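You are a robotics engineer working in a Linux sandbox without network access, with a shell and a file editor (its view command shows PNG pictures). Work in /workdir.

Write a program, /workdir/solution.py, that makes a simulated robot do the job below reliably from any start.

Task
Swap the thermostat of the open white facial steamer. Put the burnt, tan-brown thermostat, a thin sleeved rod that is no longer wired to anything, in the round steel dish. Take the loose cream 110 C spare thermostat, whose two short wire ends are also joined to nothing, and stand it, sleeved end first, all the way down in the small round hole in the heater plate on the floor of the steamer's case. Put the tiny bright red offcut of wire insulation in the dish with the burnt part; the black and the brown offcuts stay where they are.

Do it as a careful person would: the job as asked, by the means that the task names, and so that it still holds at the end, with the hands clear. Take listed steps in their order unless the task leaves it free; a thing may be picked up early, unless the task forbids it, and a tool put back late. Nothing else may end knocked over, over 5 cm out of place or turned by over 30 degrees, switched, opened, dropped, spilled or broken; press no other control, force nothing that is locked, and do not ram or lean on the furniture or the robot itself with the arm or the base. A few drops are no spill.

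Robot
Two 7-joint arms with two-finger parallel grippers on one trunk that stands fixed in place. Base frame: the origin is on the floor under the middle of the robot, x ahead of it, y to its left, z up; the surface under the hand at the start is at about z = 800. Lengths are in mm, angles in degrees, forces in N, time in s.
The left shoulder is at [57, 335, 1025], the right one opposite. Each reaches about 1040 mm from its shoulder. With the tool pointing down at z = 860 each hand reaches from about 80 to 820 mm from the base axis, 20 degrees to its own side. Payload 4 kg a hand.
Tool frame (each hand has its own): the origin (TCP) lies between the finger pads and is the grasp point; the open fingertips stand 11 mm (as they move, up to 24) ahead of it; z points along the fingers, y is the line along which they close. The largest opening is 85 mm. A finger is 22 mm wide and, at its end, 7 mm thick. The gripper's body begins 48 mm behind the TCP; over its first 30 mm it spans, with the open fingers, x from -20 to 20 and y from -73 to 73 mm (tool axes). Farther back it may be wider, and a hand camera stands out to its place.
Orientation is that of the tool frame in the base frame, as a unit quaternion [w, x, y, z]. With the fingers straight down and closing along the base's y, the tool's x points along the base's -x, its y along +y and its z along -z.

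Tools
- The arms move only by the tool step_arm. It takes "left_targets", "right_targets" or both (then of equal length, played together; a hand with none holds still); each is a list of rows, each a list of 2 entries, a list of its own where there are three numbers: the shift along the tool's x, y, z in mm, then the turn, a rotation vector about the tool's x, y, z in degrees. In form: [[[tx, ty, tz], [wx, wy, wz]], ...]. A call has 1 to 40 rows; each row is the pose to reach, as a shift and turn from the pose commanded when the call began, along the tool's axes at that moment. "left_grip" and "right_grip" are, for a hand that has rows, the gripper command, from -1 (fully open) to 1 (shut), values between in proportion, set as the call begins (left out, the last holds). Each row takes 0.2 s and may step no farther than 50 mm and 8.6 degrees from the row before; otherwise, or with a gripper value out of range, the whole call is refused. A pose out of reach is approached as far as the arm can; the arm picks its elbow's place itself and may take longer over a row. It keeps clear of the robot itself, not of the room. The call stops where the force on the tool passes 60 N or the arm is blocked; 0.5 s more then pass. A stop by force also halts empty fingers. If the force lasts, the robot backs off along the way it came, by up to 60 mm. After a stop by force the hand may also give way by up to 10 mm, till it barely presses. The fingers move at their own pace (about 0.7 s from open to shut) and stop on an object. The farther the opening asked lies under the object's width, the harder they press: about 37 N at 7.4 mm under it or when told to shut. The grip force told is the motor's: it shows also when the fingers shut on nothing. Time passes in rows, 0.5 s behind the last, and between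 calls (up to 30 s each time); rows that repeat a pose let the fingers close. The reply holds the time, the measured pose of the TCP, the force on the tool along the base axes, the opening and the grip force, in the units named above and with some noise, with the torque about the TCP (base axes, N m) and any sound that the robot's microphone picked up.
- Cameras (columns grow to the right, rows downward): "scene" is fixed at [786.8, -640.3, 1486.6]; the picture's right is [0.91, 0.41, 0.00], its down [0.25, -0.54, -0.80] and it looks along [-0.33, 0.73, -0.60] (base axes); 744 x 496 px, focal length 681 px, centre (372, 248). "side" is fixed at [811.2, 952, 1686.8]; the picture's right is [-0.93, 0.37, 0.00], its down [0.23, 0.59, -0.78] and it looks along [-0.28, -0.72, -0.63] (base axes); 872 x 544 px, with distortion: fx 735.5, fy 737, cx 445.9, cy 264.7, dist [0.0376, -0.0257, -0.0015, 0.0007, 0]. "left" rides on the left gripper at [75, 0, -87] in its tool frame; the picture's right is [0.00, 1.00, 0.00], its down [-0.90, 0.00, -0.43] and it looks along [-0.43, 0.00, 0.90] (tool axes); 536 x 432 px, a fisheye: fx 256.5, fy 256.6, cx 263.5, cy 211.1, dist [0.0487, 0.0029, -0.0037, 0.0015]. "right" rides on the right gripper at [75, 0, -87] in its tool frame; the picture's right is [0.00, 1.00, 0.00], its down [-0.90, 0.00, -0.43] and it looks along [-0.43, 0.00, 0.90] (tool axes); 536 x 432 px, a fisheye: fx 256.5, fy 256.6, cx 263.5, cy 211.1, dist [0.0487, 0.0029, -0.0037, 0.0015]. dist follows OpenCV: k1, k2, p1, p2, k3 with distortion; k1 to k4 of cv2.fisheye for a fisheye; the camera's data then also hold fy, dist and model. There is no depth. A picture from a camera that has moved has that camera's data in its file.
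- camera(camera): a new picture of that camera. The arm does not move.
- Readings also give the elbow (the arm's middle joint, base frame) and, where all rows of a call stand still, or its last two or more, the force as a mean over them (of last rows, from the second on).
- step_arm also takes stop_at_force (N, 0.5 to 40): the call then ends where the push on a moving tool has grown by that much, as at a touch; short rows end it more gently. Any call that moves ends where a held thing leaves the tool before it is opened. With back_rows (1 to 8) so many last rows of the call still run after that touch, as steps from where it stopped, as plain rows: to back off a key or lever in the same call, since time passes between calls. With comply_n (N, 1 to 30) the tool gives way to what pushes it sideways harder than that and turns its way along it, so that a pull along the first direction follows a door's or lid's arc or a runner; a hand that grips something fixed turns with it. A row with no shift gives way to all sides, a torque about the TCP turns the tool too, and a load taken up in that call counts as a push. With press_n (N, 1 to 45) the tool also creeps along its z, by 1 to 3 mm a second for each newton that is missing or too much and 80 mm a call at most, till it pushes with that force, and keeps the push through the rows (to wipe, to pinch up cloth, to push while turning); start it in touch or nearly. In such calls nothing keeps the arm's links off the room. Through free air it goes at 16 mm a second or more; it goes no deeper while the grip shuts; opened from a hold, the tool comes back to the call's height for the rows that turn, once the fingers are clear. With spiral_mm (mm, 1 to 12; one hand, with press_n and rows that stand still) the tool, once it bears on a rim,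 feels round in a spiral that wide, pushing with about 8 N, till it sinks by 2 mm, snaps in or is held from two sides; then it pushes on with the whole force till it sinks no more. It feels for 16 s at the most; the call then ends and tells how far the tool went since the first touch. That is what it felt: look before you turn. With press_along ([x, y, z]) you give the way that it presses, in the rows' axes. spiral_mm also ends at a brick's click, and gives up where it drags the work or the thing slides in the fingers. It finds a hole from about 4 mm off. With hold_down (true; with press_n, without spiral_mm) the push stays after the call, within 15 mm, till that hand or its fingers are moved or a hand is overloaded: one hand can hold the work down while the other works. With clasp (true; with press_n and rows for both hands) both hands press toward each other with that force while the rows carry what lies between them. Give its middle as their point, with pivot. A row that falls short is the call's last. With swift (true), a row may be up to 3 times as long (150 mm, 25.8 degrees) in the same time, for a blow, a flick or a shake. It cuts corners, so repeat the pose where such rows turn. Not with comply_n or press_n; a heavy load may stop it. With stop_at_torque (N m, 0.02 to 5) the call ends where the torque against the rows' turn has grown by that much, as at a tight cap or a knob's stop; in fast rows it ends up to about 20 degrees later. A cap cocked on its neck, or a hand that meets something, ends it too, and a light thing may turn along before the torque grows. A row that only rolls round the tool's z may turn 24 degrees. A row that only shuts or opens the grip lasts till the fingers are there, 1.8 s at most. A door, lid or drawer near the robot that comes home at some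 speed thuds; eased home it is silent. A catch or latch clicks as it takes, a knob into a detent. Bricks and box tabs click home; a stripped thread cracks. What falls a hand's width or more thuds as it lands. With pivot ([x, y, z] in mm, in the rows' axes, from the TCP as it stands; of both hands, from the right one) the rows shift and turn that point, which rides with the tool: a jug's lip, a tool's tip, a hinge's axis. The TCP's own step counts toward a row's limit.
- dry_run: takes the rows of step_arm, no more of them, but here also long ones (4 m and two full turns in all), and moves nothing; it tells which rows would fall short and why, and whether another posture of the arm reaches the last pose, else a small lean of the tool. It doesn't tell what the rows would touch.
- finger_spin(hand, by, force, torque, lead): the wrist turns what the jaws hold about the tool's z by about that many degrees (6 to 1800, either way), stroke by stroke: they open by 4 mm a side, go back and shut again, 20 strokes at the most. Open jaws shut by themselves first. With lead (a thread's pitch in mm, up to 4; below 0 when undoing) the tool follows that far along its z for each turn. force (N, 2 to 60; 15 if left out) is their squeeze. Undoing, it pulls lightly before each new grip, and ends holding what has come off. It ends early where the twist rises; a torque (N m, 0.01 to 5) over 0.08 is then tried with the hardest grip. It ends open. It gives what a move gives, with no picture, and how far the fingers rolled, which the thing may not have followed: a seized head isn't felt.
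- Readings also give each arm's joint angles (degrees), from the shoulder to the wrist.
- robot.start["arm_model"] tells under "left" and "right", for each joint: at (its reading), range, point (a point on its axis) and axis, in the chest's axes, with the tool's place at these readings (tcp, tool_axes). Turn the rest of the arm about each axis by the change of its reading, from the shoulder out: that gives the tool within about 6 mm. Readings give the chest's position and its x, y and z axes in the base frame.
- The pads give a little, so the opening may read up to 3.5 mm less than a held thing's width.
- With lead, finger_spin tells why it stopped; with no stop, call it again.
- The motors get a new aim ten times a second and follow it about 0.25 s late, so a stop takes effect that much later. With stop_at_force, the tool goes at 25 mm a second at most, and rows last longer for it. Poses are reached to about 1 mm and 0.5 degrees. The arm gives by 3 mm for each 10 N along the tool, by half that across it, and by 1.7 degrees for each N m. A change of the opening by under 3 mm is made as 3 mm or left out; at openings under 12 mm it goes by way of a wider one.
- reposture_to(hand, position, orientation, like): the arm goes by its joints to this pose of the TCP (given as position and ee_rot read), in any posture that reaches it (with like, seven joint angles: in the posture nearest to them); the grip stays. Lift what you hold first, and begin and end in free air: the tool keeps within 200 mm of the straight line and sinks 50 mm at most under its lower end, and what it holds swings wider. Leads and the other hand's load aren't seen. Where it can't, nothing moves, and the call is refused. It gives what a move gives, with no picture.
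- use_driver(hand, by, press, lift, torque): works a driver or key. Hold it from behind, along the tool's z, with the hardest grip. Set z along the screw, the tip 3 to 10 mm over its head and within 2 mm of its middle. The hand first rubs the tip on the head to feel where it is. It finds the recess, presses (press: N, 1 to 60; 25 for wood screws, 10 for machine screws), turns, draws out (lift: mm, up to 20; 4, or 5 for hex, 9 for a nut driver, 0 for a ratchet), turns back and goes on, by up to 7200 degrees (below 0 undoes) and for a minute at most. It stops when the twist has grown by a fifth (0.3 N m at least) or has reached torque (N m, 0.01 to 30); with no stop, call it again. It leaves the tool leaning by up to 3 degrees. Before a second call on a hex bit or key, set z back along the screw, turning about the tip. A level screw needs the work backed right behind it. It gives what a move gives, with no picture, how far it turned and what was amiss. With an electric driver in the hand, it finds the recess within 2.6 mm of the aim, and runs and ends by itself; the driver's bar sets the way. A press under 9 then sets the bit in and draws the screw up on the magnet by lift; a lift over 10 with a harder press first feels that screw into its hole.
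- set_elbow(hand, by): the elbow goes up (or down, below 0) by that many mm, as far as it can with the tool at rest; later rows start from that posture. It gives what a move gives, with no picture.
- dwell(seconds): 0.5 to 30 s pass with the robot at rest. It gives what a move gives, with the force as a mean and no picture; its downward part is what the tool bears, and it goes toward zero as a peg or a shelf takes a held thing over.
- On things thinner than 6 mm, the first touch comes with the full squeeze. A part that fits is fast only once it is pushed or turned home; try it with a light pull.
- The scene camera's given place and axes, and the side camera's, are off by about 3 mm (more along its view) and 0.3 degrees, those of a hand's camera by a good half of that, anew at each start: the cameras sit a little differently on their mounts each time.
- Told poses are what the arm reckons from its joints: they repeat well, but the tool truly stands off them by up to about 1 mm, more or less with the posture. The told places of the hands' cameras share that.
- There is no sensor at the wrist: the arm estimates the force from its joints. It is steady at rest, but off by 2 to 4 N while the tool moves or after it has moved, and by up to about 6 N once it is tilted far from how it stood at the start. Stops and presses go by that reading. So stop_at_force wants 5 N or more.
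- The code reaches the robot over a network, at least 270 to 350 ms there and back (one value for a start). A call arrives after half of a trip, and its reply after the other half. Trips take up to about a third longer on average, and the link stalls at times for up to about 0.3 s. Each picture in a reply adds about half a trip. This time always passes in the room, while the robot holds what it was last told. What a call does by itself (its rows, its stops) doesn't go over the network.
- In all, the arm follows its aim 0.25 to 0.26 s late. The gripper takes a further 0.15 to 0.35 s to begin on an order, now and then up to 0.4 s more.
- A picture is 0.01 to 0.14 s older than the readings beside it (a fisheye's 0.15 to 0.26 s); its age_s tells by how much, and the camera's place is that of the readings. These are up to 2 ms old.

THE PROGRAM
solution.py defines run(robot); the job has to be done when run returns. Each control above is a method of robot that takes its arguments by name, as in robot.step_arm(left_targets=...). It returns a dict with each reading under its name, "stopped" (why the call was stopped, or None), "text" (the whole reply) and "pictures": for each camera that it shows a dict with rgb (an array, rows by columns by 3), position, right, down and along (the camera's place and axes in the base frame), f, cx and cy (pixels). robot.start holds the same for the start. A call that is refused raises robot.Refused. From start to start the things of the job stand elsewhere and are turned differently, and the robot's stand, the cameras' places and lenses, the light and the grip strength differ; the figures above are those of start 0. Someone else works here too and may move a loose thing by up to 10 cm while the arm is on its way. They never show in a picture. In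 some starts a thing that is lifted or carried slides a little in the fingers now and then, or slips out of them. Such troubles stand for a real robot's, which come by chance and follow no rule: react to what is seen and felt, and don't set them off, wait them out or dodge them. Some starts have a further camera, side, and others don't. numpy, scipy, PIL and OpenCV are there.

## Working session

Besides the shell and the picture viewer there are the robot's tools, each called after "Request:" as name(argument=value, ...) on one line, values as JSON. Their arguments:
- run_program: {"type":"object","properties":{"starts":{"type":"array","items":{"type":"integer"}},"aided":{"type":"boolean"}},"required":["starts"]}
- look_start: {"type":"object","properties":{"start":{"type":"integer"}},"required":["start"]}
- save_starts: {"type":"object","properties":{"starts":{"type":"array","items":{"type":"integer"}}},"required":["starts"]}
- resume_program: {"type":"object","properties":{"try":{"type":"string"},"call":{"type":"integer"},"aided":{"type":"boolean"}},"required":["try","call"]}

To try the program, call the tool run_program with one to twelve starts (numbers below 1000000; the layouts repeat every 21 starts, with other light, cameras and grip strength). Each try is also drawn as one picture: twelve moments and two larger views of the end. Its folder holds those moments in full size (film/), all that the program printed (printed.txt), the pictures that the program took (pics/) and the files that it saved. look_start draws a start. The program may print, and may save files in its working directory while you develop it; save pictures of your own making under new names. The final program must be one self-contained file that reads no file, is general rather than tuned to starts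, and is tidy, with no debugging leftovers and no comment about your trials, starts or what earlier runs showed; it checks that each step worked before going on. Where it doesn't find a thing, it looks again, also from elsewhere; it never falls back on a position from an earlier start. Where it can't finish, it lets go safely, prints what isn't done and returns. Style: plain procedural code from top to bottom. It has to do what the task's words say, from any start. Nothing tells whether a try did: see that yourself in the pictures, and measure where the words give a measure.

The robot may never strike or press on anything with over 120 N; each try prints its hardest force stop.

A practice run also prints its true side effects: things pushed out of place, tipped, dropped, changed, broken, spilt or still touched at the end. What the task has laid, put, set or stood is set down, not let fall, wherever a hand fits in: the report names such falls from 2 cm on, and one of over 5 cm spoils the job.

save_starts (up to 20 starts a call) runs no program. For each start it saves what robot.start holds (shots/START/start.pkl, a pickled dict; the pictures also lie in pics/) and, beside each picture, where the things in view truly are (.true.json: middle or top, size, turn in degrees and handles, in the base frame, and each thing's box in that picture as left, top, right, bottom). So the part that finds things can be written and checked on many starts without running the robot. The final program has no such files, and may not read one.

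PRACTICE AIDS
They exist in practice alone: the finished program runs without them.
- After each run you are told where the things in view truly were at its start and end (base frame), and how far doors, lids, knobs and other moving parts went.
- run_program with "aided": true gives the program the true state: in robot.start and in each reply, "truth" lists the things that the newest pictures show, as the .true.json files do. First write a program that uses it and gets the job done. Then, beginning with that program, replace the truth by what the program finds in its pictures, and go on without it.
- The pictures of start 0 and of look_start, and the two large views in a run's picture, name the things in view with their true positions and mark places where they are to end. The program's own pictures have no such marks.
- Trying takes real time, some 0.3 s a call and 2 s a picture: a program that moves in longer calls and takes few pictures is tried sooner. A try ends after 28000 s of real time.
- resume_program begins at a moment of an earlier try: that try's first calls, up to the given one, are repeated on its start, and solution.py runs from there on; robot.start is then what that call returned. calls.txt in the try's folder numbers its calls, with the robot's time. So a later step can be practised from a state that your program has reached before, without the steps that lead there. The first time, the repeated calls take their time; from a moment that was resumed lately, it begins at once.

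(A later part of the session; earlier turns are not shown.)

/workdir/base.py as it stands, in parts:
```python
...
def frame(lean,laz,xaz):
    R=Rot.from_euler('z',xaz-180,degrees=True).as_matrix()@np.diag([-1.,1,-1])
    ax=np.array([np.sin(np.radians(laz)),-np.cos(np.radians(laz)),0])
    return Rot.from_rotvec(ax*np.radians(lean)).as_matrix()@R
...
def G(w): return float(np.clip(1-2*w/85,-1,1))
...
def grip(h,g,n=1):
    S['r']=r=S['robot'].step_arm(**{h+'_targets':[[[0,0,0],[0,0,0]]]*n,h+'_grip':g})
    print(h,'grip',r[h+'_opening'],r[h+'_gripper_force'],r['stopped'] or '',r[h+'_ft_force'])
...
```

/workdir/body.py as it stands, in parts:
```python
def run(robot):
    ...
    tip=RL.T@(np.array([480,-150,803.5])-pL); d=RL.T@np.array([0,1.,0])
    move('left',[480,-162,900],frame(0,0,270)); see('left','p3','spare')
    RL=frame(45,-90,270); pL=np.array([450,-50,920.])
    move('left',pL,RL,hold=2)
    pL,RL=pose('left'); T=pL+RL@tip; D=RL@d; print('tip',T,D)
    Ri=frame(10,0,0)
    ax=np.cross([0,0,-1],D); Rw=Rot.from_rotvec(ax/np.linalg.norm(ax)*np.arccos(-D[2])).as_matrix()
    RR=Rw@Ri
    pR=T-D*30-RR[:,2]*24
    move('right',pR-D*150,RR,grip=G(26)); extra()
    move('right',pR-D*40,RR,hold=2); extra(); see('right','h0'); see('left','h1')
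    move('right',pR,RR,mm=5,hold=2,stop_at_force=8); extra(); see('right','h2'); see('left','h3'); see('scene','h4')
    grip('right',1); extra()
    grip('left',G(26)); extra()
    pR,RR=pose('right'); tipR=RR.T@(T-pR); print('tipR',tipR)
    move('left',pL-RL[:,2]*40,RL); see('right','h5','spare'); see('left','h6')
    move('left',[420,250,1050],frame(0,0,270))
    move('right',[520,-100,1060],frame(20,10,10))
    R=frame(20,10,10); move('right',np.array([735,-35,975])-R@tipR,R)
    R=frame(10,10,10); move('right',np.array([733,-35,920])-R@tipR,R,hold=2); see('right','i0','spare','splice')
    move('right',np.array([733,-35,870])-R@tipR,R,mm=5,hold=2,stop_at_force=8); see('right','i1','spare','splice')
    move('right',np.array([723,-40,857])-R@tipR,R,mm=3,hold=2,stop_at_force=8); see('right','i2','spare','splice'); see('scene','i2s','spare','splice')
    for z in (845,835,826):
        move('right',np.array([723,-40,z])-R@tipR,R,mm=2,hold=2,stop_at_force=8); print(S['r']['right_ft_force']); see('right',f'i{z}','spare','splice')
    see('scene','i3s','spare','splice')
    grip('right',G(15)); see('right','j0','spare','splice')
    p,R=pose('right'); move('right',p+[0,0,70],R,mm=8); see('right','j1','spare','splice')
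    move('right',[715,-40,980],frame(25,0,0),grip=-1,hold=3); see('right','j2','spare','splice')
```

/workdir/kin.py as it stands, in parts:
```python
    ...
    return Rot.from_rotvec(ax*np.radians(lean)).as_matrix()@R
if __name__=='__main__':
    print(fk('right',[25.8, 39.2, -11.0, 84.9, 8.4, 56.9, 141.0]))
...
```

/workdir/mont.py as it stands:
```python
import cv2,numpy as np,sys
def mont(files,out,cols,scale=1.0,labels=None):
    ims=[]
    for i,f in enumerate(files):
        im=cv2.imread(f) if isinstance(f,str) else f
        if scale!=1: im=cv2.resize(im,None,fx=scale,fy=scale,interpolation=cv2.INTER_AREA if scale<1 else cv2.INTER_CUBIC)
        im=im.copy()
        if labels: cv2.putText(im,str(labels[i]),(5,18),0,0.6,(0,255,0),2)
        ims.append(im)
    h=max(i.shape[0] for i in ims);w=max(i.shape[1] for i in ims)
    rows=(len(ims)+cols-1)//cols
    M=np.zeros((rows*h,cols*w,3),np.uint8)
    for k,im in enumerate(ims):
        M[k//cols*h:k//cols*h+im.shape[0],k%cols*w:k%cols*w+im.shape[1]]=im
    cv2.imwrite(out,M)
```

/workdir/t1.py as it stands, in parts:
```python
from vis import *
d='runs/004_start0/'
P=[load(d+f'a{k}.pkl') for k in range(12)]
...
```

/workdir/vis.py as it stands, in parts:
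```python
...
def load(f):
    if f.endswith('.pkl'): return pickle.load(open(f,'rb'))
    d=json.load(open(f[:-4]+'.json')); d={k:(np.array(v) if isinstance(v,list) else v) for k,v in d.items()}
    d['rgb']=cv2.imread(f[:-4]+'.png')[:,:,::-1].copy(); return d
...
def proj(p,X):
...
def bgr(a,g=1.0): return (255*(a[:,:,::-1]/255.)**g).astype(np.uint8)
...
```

View /workdir/v/a.png

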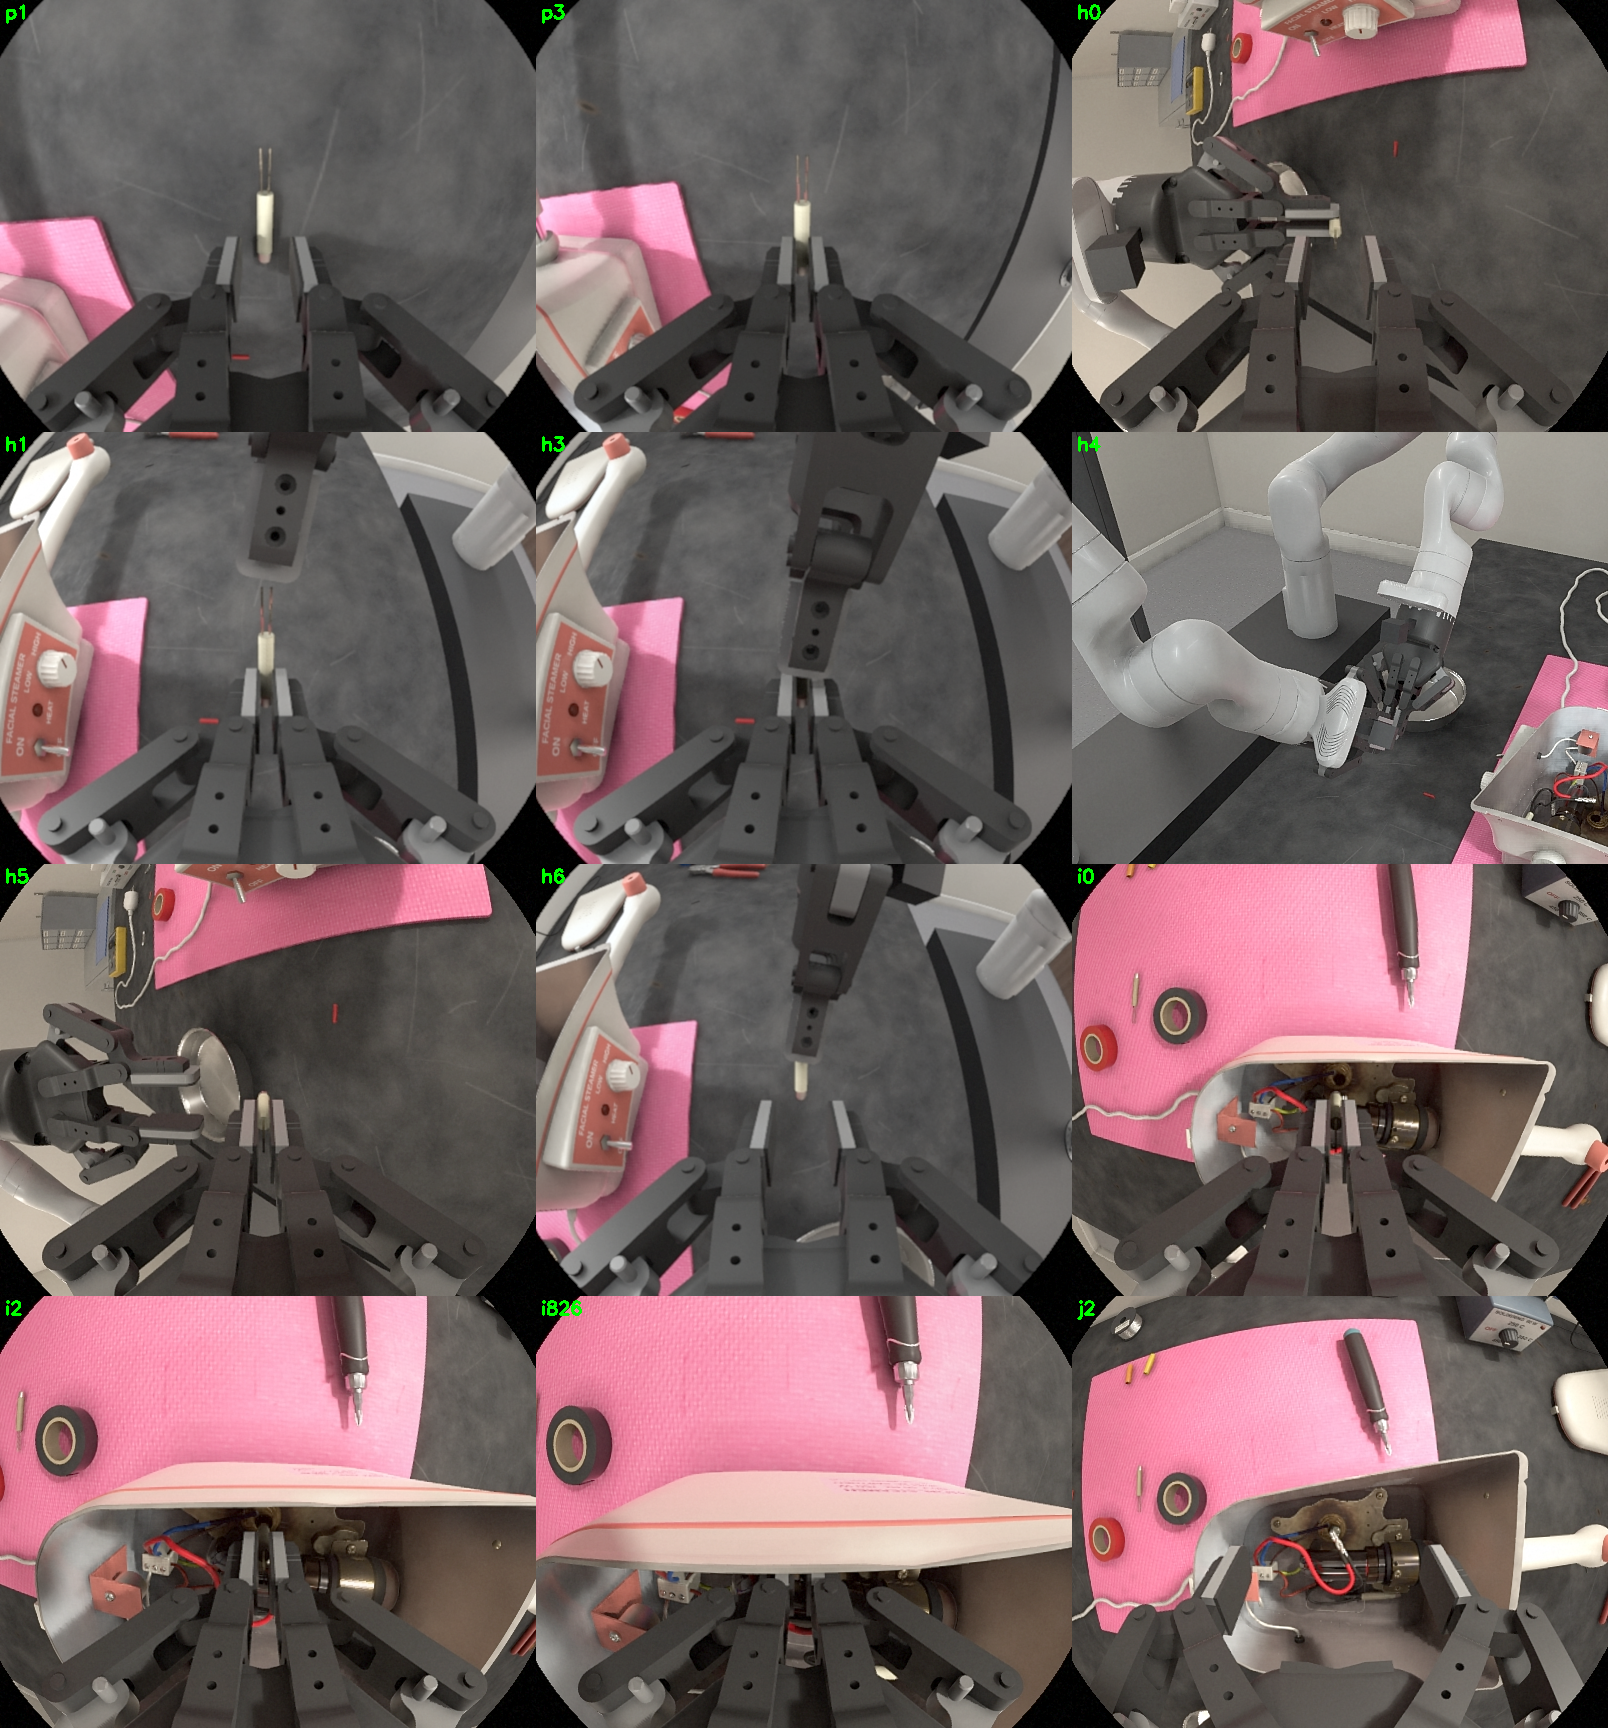

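```bash
cd /workdir
python3 - <<'E'
import pickle,numpy as np
from vis import *
for s in (0,1,7,10,12,19,18,8):
    st=pickle.load(open(f'shots/{s}/start.pkl','rb')); print(s,st['left_joint angles'],st['right_joint angles'],st['left_ee_rot'],st['right_ee_rot'])
ims=[]
from scipy.spatial.transform import Rotation as Rot
for s in range(12):
    st=pickle.load(open(f'shots/{s}/start.pkl','rb'))
    for h in('left','right'):
        p=st['pictures'][h]; q=st[h+'_ee_rot']; R=Rot.from_quat([*q[1:],q[0]]).as_matrix()
        print(s,h,p['rgb'].shape,p['f'],p['cx'],p['cy'],p.get('model'),(R.T@(p['position']-st[h+'_position'])).round(1),(R.T@p['along']).round(3))
        ims.append(bgr(p['rgb'],0.8))
mont(ims[::2][:6]+ims[1::2][:6],'v/a.png',4,0.75)
E
sed -i 's/pR=T-D\*30-/pR=T-D*52-/' body.py
python3 - <<'E'
s=open('/workdir/body.py').read()
s=s.replace("for z in (845,835,826):","for z in (845,835,830,826):").replace("grip('right',G(15))","grip('right',G(12))")
open('/workdir/body.py','w').write(s)
E
cat base.py body.py > solution.py
```

```text
0 [-32.8, 20.3, -73.1, 85.1, 19.4, 88.8, 140.3] [1.4, 21.0, -39.1, 80.2, 13.2, 83.3, 139.9] [0.0, 0.0, 1.0, 0.0] [0.001, 0.0, 1.0, 0.0]
1 [-22.0, 28.1, -56.6, 80.4, 23.3, 83.8, 146.1] [1.4, 16.0, -33.6, 73.7, 9.0, 92.6, 146.8] [0.0, 0.0, 1.0, 0.0] [0.003, -0.003, 1.0, -0.001]
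7 [-34.5, 4.4, 11.4, 86.9, -1.0, 88.6, -134.2] [9.6, 4.3, -24.8, 81.2, 1.8, 94.9, 145.9] [0.001, 0.0, 1.0, 0.0] [0.0, 0.0, 1.0, 0.0]
10 [-54.0, 4.8, -5.0, 87.5, 0.4, 87.7, -131.0] [11.5, 19.6, -27.2, 69.2, 8.9, 93.2, 143.1] [0.0, 0.0, 1.0, 0.0] [0.0, 0.0, 1.0, 0.0]
12 [-39.7, 4.7, 3.9, 89.6, -0.3, 85.7, -136.4] [5.5, 17.4, -30.7, 70.7, 8.8, 94.3, 145.6] [0.0, 0.0, 1.0, 0.0] [0.0, 0.0, 1.0, 0.0]
19 [-21.9, 4.6, 21.6, 83.8, -1.7, 91.9, -136.5] [-15.4, 18.0, -53.2, 82.4, 14.3, 86.6, 142.7] [0.0, 0.0, 1.0, 0.0] [0.0, 0.001, 1.0, 0.0]
18 [-9.7, 13.7, -41.6, 76.5, 9.1, 93.1, 149.4] [-38.1, 42.1, -90.8, 85.2, 42.3, 93.9, 130.7] [0.0, 0.0, 1.0, 0.0] [0.001, 0.0, 1.0, 0.001]
8 [-3.1, 12.4, -31.2, 85.3, 6.6, 83.9, 152.0] [-32.0, 30.2, -71.0, 79.7, 28.4, 89.5, 143.5] [0.003, 0.002, 1.0, 0.0] [0.001, 0.001, 1.0, 0.0]
0 left (432, 536, 3) 256.5 263.5 211.1 fisheye [ 76.1   0.2 -87.6] [-0.433 -0.002  0.902]
0 right (432, 536, 3) 256.5 263.5 211.1 fisheye [ 74.6  -0.3 -89.3] [-0.431 -0.001  0.902]
1 left (432, 536, 3) 256.5 263.5 211.1 fisheye [ 75.1  -0.8 -87.7] [-0.431 -0.     0.902]
1 right (432, 536, 3) 256.5 263.5 211.1 fisheye [ 75.1   0.2 -88.3] [-0.431 -0.001  0.903]
2 left (432, 536, 3) 256.5 263.5 211.1 fisheye [ 75.5  -0.2 -87.6] [-0.43   0.001  0.903]
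2 right (432, 536, 3) 256.5 263.5 211.1 fisheye [ 74.7   0.  -88.4] [-0.43   0.001  0.903]
3 left (432, 536, 3) 256.5 263.5 211.1 fisheye [ 75.   -0.4 -87.5] [-0.431  0.003  0.902]
3 right (432, 536, 3) 256.5 263.5 211.1 fisheye [ 75.2   0.1 -88.5] [-0.432  0.002  0.902]
4 left (432, 536, 3) 256.5 263.5 211.1 fisheye [ 75.4   0.7 -87.9] [-0.431 -0.002  0.903]
4 right (432, 536, 3) 256.5 263.5 211.1 fisheye [ 75.3  -0.3 -88.9] [-0.432 -0.001  0.902]
5 left (432, 536, 3) 256.5 263.5 211.1 fisheye [ 74.5   0.4 -87.5] [-0.431  0.     0.902]
5 right (432, 536, 3) 256.5 263.5 211.1 fisheye [ 75.5   0.2 -88.4] [-0.43   0.     0.903]
6 left (432, 536, 3) 256.5 263.5 211.1 fisheye [ 75.2   0.8 -87.6] [-0.432  0.     0.902]
6 right (432, 536, 3) 256.5 263.5 211.1 fisheye [ 75.3  -0.1 -88.5] [-0.431  0.     0.902]
7 left (432, 536, 3) 256.5 263.5 211.1 fisheye [ 75.6   0.2 -87.6] [-0.432  0.002  0.902]
7 right (432, 536, 3) 256.5 263.5 211.1 fisheye [ 74.9  -0.2 -88.6] [-0.432  0.001  0.902]
8 left (432, 536, 3) 256.5 263.5 211.1 fisheye [ 74.6   0.4 -87.7] [-0.428  0.001  0.904]
8 right (432, 536, 3) 256.5 263.5 211.1 fisheye [ 75.3  -0.1 -88.5] [-0.429  0.     0.903]
9 left (432, 536, 3) 256.5 263.5 211.1 fisheye [ 74.8   0.5 -87.6] [-0.431  0.002  0.902]
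9 right (432, 536, 3) 256.5 263.5 211.1 fisheye [ 75.4  -0.2 -88.5] [-0.432  0.001  0.902]
10 left (432, 536, 3) 256.5 263.5 211.1 fisheye [ 74.7   0.2 -87.6] [-0.431 -0.     0.902]
10 right (432, 536, 3) 256.5 263.5 211.1 fisheye [ 75.3   0.1 -88.2] [-0.431 -0.     0.902]
11 left (432, 536, 3) 256.5 263.5 211.1 fisheye [ 75.8   0.1 -87.6] [-0.431 -0.     0.902]
11 right (432, 536, 3) 256.5 263.5 211.1 fisheye [ 74.8  -0.2 -88.7] [-0.431  0.001  0.902]
```

Request:
run_program(starts=[0], aided=true)

```text
start 0: the program ran to its end; ended at 74 s after 51 calls; force stops 0; side effects: none; picture: runs/006_start0/film.png
truly, at the start (base frame, mm): burnt thermostat middle [769.0, 220.0, 809.0], turned -90.0 degrees; steel parts dish middle [405.0, 110.0, 821.0], turned -123.0 degrees; spare thermostat middle [480.0, -181.0, 804.0], turned 0.0 degrees; heater hole top [723.0, -40.0, 819.0], turned -90.0 degrees; heat knob middle [595.0, -74.0, 889.0], turned to 35.0 degrees (shut -35.0, open 35.0); steamer power switch middle [592.0, -19.0, 884.0], turned to -25.0 degrees (shut -25.0, open 25.0); white switch lead middle [655.0, 13.0, 900.0]; wired thermostat middle [646.0, -82.0, 844.0], turned 177.0 degrees; thermostat lead middle [664.0, -54.0, 861.0]; thermostat lead middle [649.0, -30.0, 842.0]; red wire splice middle [705.0, -48.0, 882.0], turned 106.0 degrees; white lamp lead middle [669.0, 26.0, 881.0]; brown wire splice middle [669.0, -35.0, 842.0], turned 16.0 degrees; red wire middle [696.0, -10.0, 884.0]; facial steamer middle [695.0, -57.0, 875.0], turned -90.0 degrees; brown wire middle [669.0, 5.0, 851.0]
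truly, at the end (base frame, mm): burnt thermostat middle [769.0, 220.0, 809.0], turned -90.0 degrees; steel parts dish middle [405.0, 110.0, 821.0], turned -123.0 degrees; spare thermostat middle [723.0, -39.0, 850.0], turned 10.0 degrees; heater hole top [723.0, -40.0, 819.0], turned -90.0 degrees; red wire splice middle [706.0, -49.0, 882.0], turned 106.0 degrees; red wire middle [697.0, -10.0, 884.0]; arm set screw middle [691.0, -91.0, 886.0], turned to 0.0 degrees (shut 0.0, open 540.0); white switch lead middle [655.0, 13.0, 900.0]; blue wire middle [711.0, 14.0, 871.0]; heater wire middle [712.0, -2.0, 857.0]; thermostat lead middle [665.0, -56.0, 861.0]; facial steamer middle [695.0, -57.0, 875.0], turned -90.0 degrees; rear strap screw middle [719.0, -98.0, 860.0], turned to 0.0 degrees (shut 0.0, open 540.0); brown wire middle [669.0, 4.0, 851.0]; earth wire middle [683.0, 5.0, 846.0]; brown wire splice middle [669.0, -36.0, 842.0], turned 18.0 degrees
truly, parts that move: heat knob turns from -35 (shut) to 35 (open) degrees: 35 at the start, 35 to 35 on the way, 35 at the end; steamer power switch turns from -25 (shut) to 25 (open) degrees: -25 at the start, -25 to -25 on the way, -25 at the end; steam nozzle turns from 0 (shut) to 90 (open) degrees: -0 at the start, -0 to -0 on the way, -0 at the end; arm set screw turns from 0 (shut) to 540 (open) degrees: 0 at the start, 0 to 0 on the way, 0 at the end; rear strap screw turns from 0 (shut) to 540 (open) degrees: 0 at the start, 0 to 0 on the way, 0 at the end
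[734.0, -34.0, 901.0] 10.0 0 [870.0, 932.0]
   T red wire splice [705.0, -48.0, 882.0] 106.0 90 [880.0, 884.0]
   T brown wire splice [669.0, -35.0, 842.0] 16.0 90 [840.0, 844.0]
right [720. -40. 933.] err [-0.1 -0.   0.1] 0.39 
   T spare thermostat [723.0, -40.0, 888.0] 10.0 1 [857.0, 919.0]
   T red wire splice [705.0, -48.0, 882.0] 106.0 90 [880.0, 884.0]
   T brown wire splice [669.0, -35.0, 842.0] 16.0 90 [840.0, 844.0]
   T spare thermostat [723.0, -40.0, 887.0] 10.0 1 [856.0, 918.0]
   T red wire splice [705.0, -48.0, 882.0] 106.0 90 [880.0, 884.0]
   T brown wire splice [669.0, -35.0, 842.0] 16.0 90 [840.0, 844.0]
right [720. -40. 921.] err [-0.1 -0.   0.1] 0.34 
[0.7, 0.2, 0.6]
   T spare thermostat [723.0, -39.0, 876.0] 10.0 0 [845.0, 907.0]
   T red wire splice [705.0, -48.0, 882.0] 106.0 90 [880.0, 884.0]
   T brown wire splice [669.0, -35.0, 842.0] 16.0 90 [840.0, 844.0]
right [720. -40. 911.] err [ 0.4  0.4 -0.4] 0.44 
[1.2, 0.4, -0.8]
   T spare thermostat [723.0, -39.0, 865.0] 10.0 0 [834.0, 896.0]
   T red wire splice [705.0, -48.0, 882.0] 106.0 90 [880.0, 885.0]
   T brown wire splice [669.0, -35.0, 842.0] 16.0 90 [840.0, 844.0]
right [720. -40. 906.] err [-0.2 -0.7 -0.1] 0.53 
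[0.6, 1.3, 1.4]
   T spare thermostat [723.0, -40.0, 861.0] 10.0 0 [830.0, 892.0]
   T red wire splice [706.0, -48.0, 880.0] 105.0 105 [874.0, 886.0]
   T brown wire splice [668.0, -36.0, 844.0] 17.0 90 [842.0, 847.0]
right [720. -40. 902.] err [0.2 0.6 0.6] 0.52 
[1.1, 0.4, 0.4]
   T spare thermostat [723.0, -39.0, 857.0] 10.0 0 [826.0, 888.0]
   T red wire splice [706.0, -48.0, 879.0] 107.0 117 [870.0, 888.0]
   T brown wire splice [666.0, -38.0, 850.0] 16.0 86 [846.0, 854.0]
   T spare thermostat [723.0, -39.0, 857.0] 10.0 0 [826.0, 888.0]
   T red wire splice [706.0, -48.0, 879.0] 107.0 117 [870.0, 888.0]
   T brown wire splice [666.0, -38.0, 850.0] 16.0 86 [846.0, 854.0]
right grip 12.0 0.0  [1.4, 1.1, 1.8]
   T spare thermostat [723.0, -39.0, 850.0] 10.0 0 [819.0, 881.0]
   T red wire splice [708.0, -51.0, 878.0] 105.0 117 [869.0, 887.0]
   T brown wire splice [666.0, -38.0, 850.0] 16.0 86 [846.0, 854.0]
right [720. -40. 973.] err [ 0.1 -0.1 -0.6] 0.11 
   T spare thermostat [723.0, -39.0, 850.0] 10.0 0 [819.0, 881.0]
   T red wire splice [706.0, -49.0, 882.0] 106.0 90 [880.0, 884.0]
right [715 -40 980] err [0.1 0.2 0.4] 0.37 
   T spare thermostat [723.0, -39.0, 850.0] 10.0 0 [819.0, 881.0]
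   T red wire splice [706.0, -49.0, 882.0] 106.0 90 [880.0, 884.0]
```

View /workdir/v/a.png

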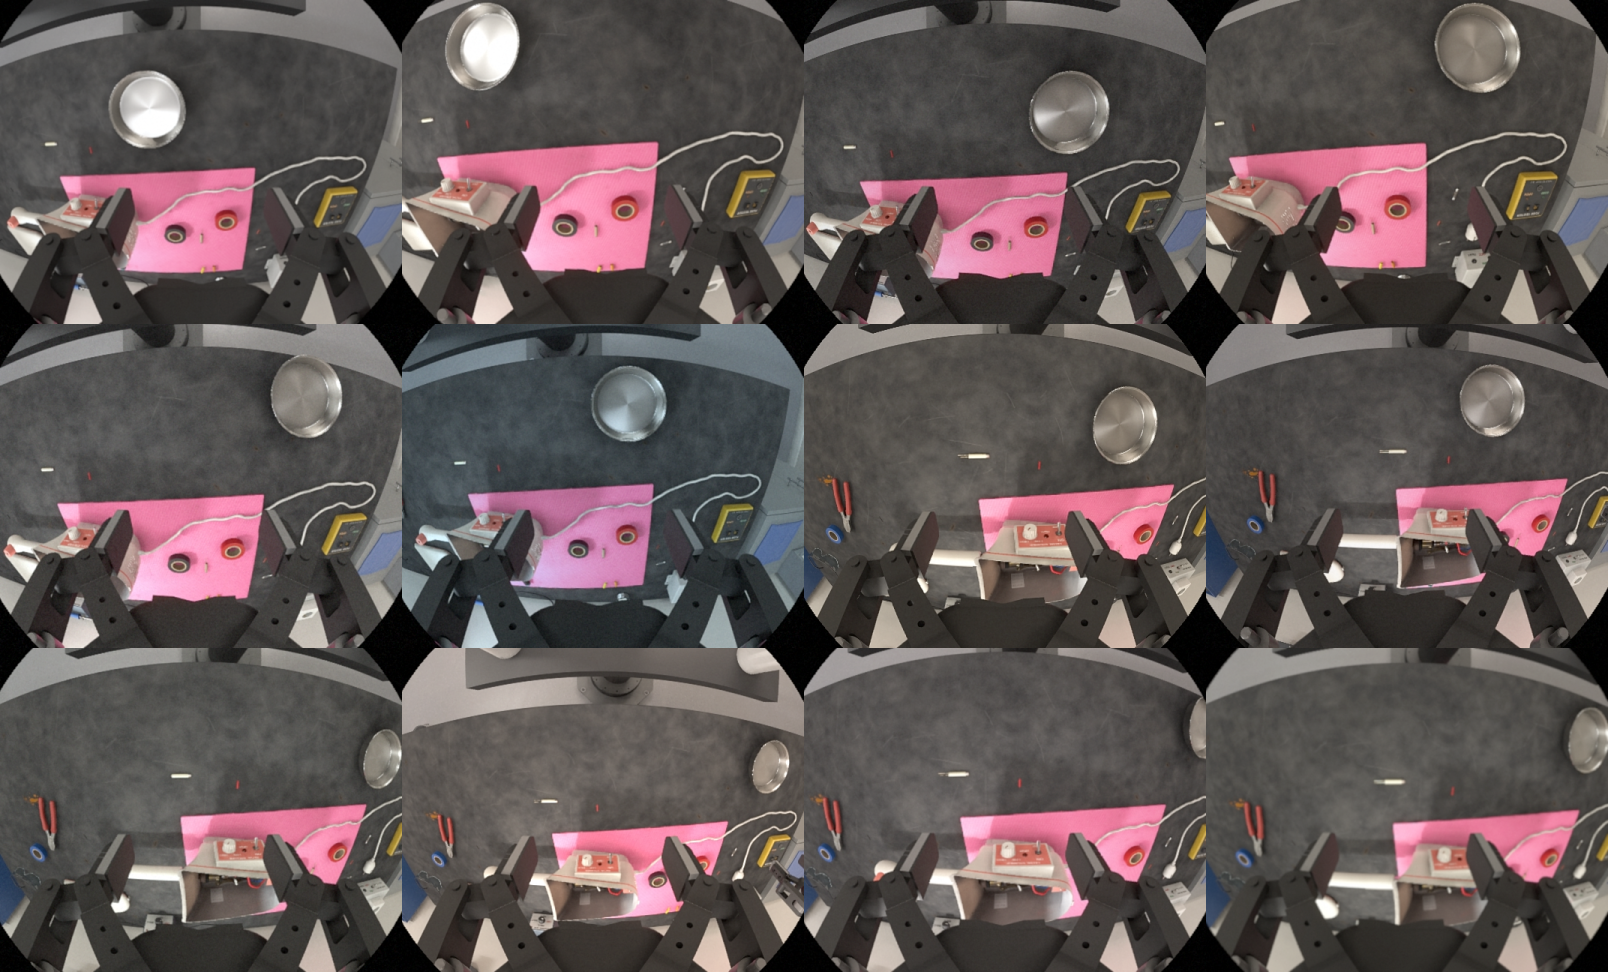

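```bash
cd /workdir; grep -E "grip|tipR" runs/006_start0/printed.txt
python3 - <<'E'
import pickle,numpy as np
from vis import *
# does the gripper sit at the same pixels at every start?
ref=None
for h in('left','right'):
  for s in range(10):
    st=pickle.load(open(f'shots/{s}/start.pkl','rb')); g=np.log(st['pictures'][h]['rgb'].mean(2)+5).astype(np.float32)
    g=cv2.GaussianBlur(g,(0,0),1)-cv2.GaussianBlur(g,(0,0),4)
    if ref is None: ref=g
    o=[]
    for (u,v) in((142,372),(156,400),(388,371),(374,399),(118,313),(412,312)):
        r=cv2.matchTemplate(g[v-17:v+18,u-17:u+18],ref[v-9:v+10,u-9:u+10],cv2.TM_CCOEFF_NORMED); i,j=np.unravel_index(r.argmax(),r.shape); o.append((int(j-8),int(i-8)))
    print(h,s,o)
d='runs/006_start0/'
n=['h5','h6','i0','i1','i2','j2']
mont([bgr(load(d+f+'.pkl')['rgb'],0.75)[160:280,190:340] for f in n],'v/a.png',3,3.5,n)
E
```

```text
left grip 6.8 36.7  [0.2, 0.1, -0.9]
right grip 1.2 29.6  [0.5, -1.2, -1.7]
left grip 26.0 0.1  [0.3, 0.0, -1.0]
tipR [-10.25897361   0.45177634  75.26718904]
right grip 12.0 0.0  [1.4, 1.1, 1.8]
left 0 [(0, 0), (0, 0), (0, 0), (0, 0), (0, 0), (0, 0)]
left 1 [(-5, -4), (-8, -8), (6, 8), (-8, 8), (8, -6), (-4, -8)]
left 2 [(-2, -8), (-3, -8), (-8, -6), (-8, -8), (-1, -4), (-8, -4)]
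left 3 [(3, -8), (2, -8), (-7, -6), (-7, -8), (2, -3), (-5, -3)]
left 4 [(-4, -8), (8, -8), (7, -8), (8, -8), (-2, -5), (-8, -3)]
left 5 [(-7, -4), (-8, -4), (-4, -3), (-5, -3), (-5, -4), (-3, -3)]
left 6 [(-8, 8), (8, 8), (1, 8), (8, -3), (1, -6), (-8, -6)]
left 7 [(-8, 8), (3, -7), (5, -8), (6, -8), (-4, -6), (3, -7)]
left 8 [(-8, 8), (8, 8), (4, 8), (7, 5), (2, -8), (-6, -7)]
left 9 [(-3, -4), (-4, -4), (-6, -1), (-7, -2), (-1, -2), (-4, -1)]
right 0 [(1, -6), (1, -8), (-8, -6), (-8, -7), (1, -2), (8, -5)]
right 1 [(-2, 5), (7, 4), (-3, 5), (5, 6), (6, -8), (5, -8)]
right 2 [(-3, -4), (-3, -4), (-3, -3), (-3, -3), (-1, -3), (-2, -1)]
right 3 [(5, -8), (4, -8), (8, -8), (8, -3), (4, -2), (-8, 0)]
right 4 [(-2, -8), (-2, -8), (-6, -8), (-6, -8), (0, -6), (-5, -4)]
right 5 [(-6, -8), (8, 8), (-8, -8), (8, 1), (-3, -7), (-8, -4)]
right 6 [(2, -7), (2, -8), (-8, -6), (-8, -7), (3, -3), (8, -4)]
right 7 [(-2, -4), (-3, -5), (-4, -3), (-4, -4), (-1, -3), (-2, -1)]
right 8 [(-8, -4), (-8, -5), (-8, 0), (-8, -1), (-5, -1), (8, -1)]
right 9 [(3, -5), (3, -7), (-7, -4), (-7, -5), (4, -2), (-5, 0)]
```

View /workdir/v/a.png

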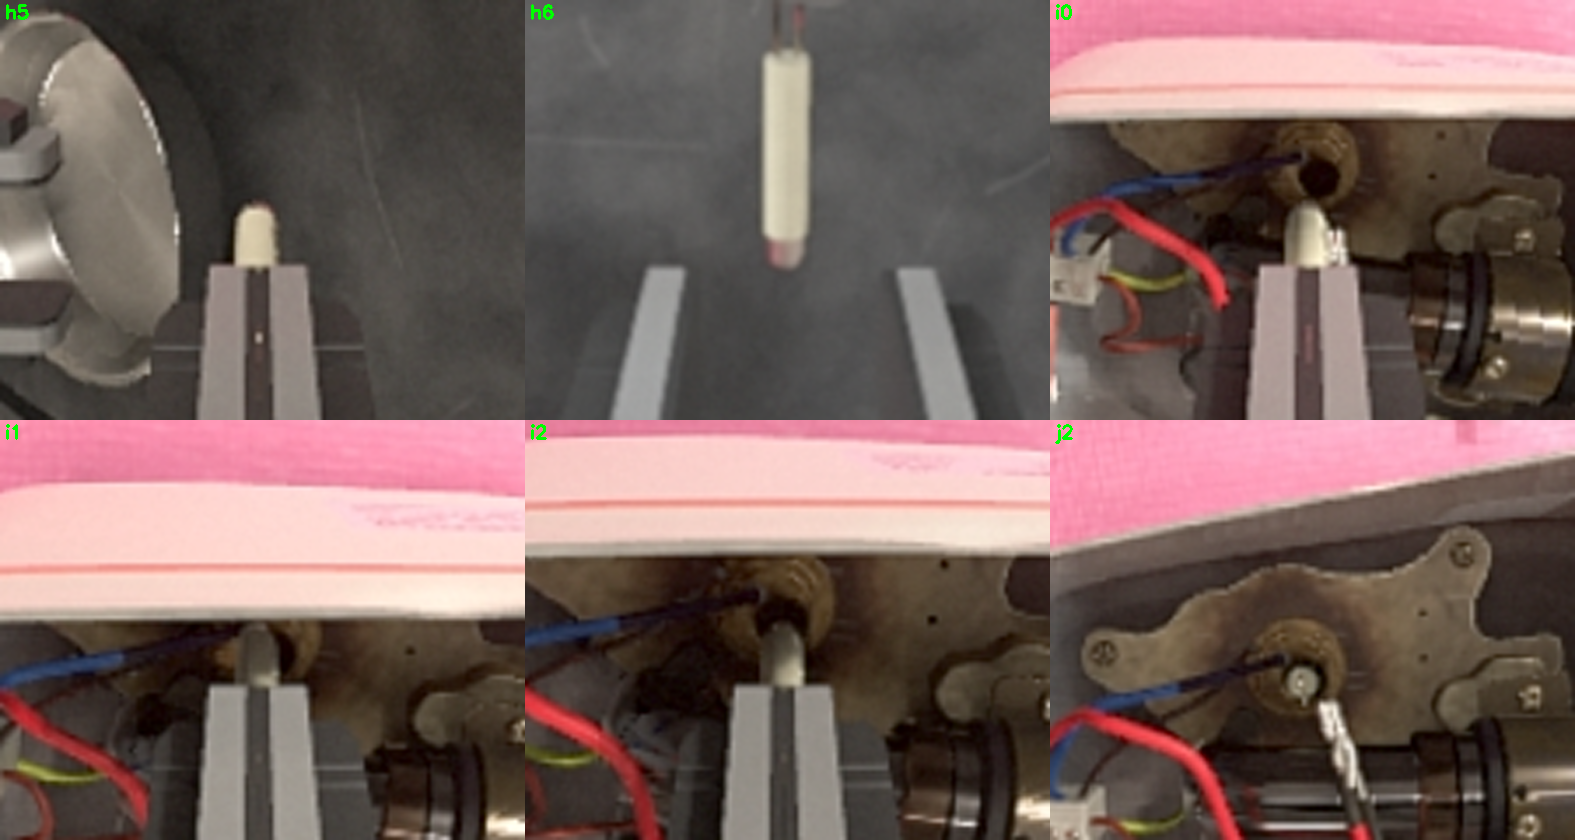

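```bash
cd /workdir; cat > t2.py <<'E'
from vis import *
from scipy.spatial.transform import Rotation as Rot
def tool(p,h):
    r=p['reading']; q=r[h+'_ee_rot']; return np.array(r[h+'_position']),Rot.from_quat([*q[1:],q[0]]).as_matrix()
def plane(p,o,u,v,ur,vr,res):
    U,V=np.meshgrid(np.arange(*ur,res),np.arange(*vr,res))
    uv=proj(p,o+U[...,None]*u+V[...,None]*v).astype(np.float32)
    im=bgr(cv2.remap(p['rgb'],uv[...,0],uv[...,1],cv2.INTER_CUBIC),0.6).copy()
    st=20 if res>0.25 else 10
    for g in range(ur[0],ur[1],st): x=int((g-ur[0])/res); cv2.line(im,(x,0),(x,6),(0,255,0),1);cv2.putText(im,str(g),(x-10,16),0,0.35,(0,255,0),1)
    for g in range(vr[0],vr[1],st): y=int((g-vr[0])/res); cv2.line(im,(0,y),(6,y),(0,255,0),1);cv2.putText(im,str(g),(8,y+4),0,0.35,(0,255,0),1)
    return im
if __name__=='__main__':
    d='runs/004_start0/'; ims=[]
    p=load(d+'g0.pkl'); o,R=tool(p,'right'); ims.append(plane(p,o,R[:,0],R[:,2],(-120,120),(-220,40),0.5))
    p=load(d+'g1.pkl'); o,R=tool(p,'right'); ims.append(plane(p,o,R[:,1],R[:,2],(-120,120),(-220,40),0.5))
    p=load('runs/006_start0/h6.pkl'); o,R=tool(p,'left'); ims.append(plane(p,o+R[:,0]*11,R[:,1],R[:,2],(-50,50),(-60,40),0.2))
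    p=load('runs/003_start0/b1.pkl'); o,R=tool(p,'right'); ims.append(plane(p,o+R[:,0]*11,R[:,1],R[:,2],(-60,60),(-60,40),0.22))
    p=load('runs/006_start0/h5.pkl'); o,R=tool(p,'right'); ims.append(plane(p,o+R[:,0]*11,R[:,1],R[:,2],(-50,50),(-60,40),0.2))
    p=load('runs/006_start0/p1.pkl'); o,R=tool(p,'left'); ims.append(plane(p,o+R[:,0]*11,R[:,1],R[:,2],(-50,50),(-60,40),0.2))
    mont(ims,'v/a.png',3)
E
python3 t2.py
```

```text
(no output)
```

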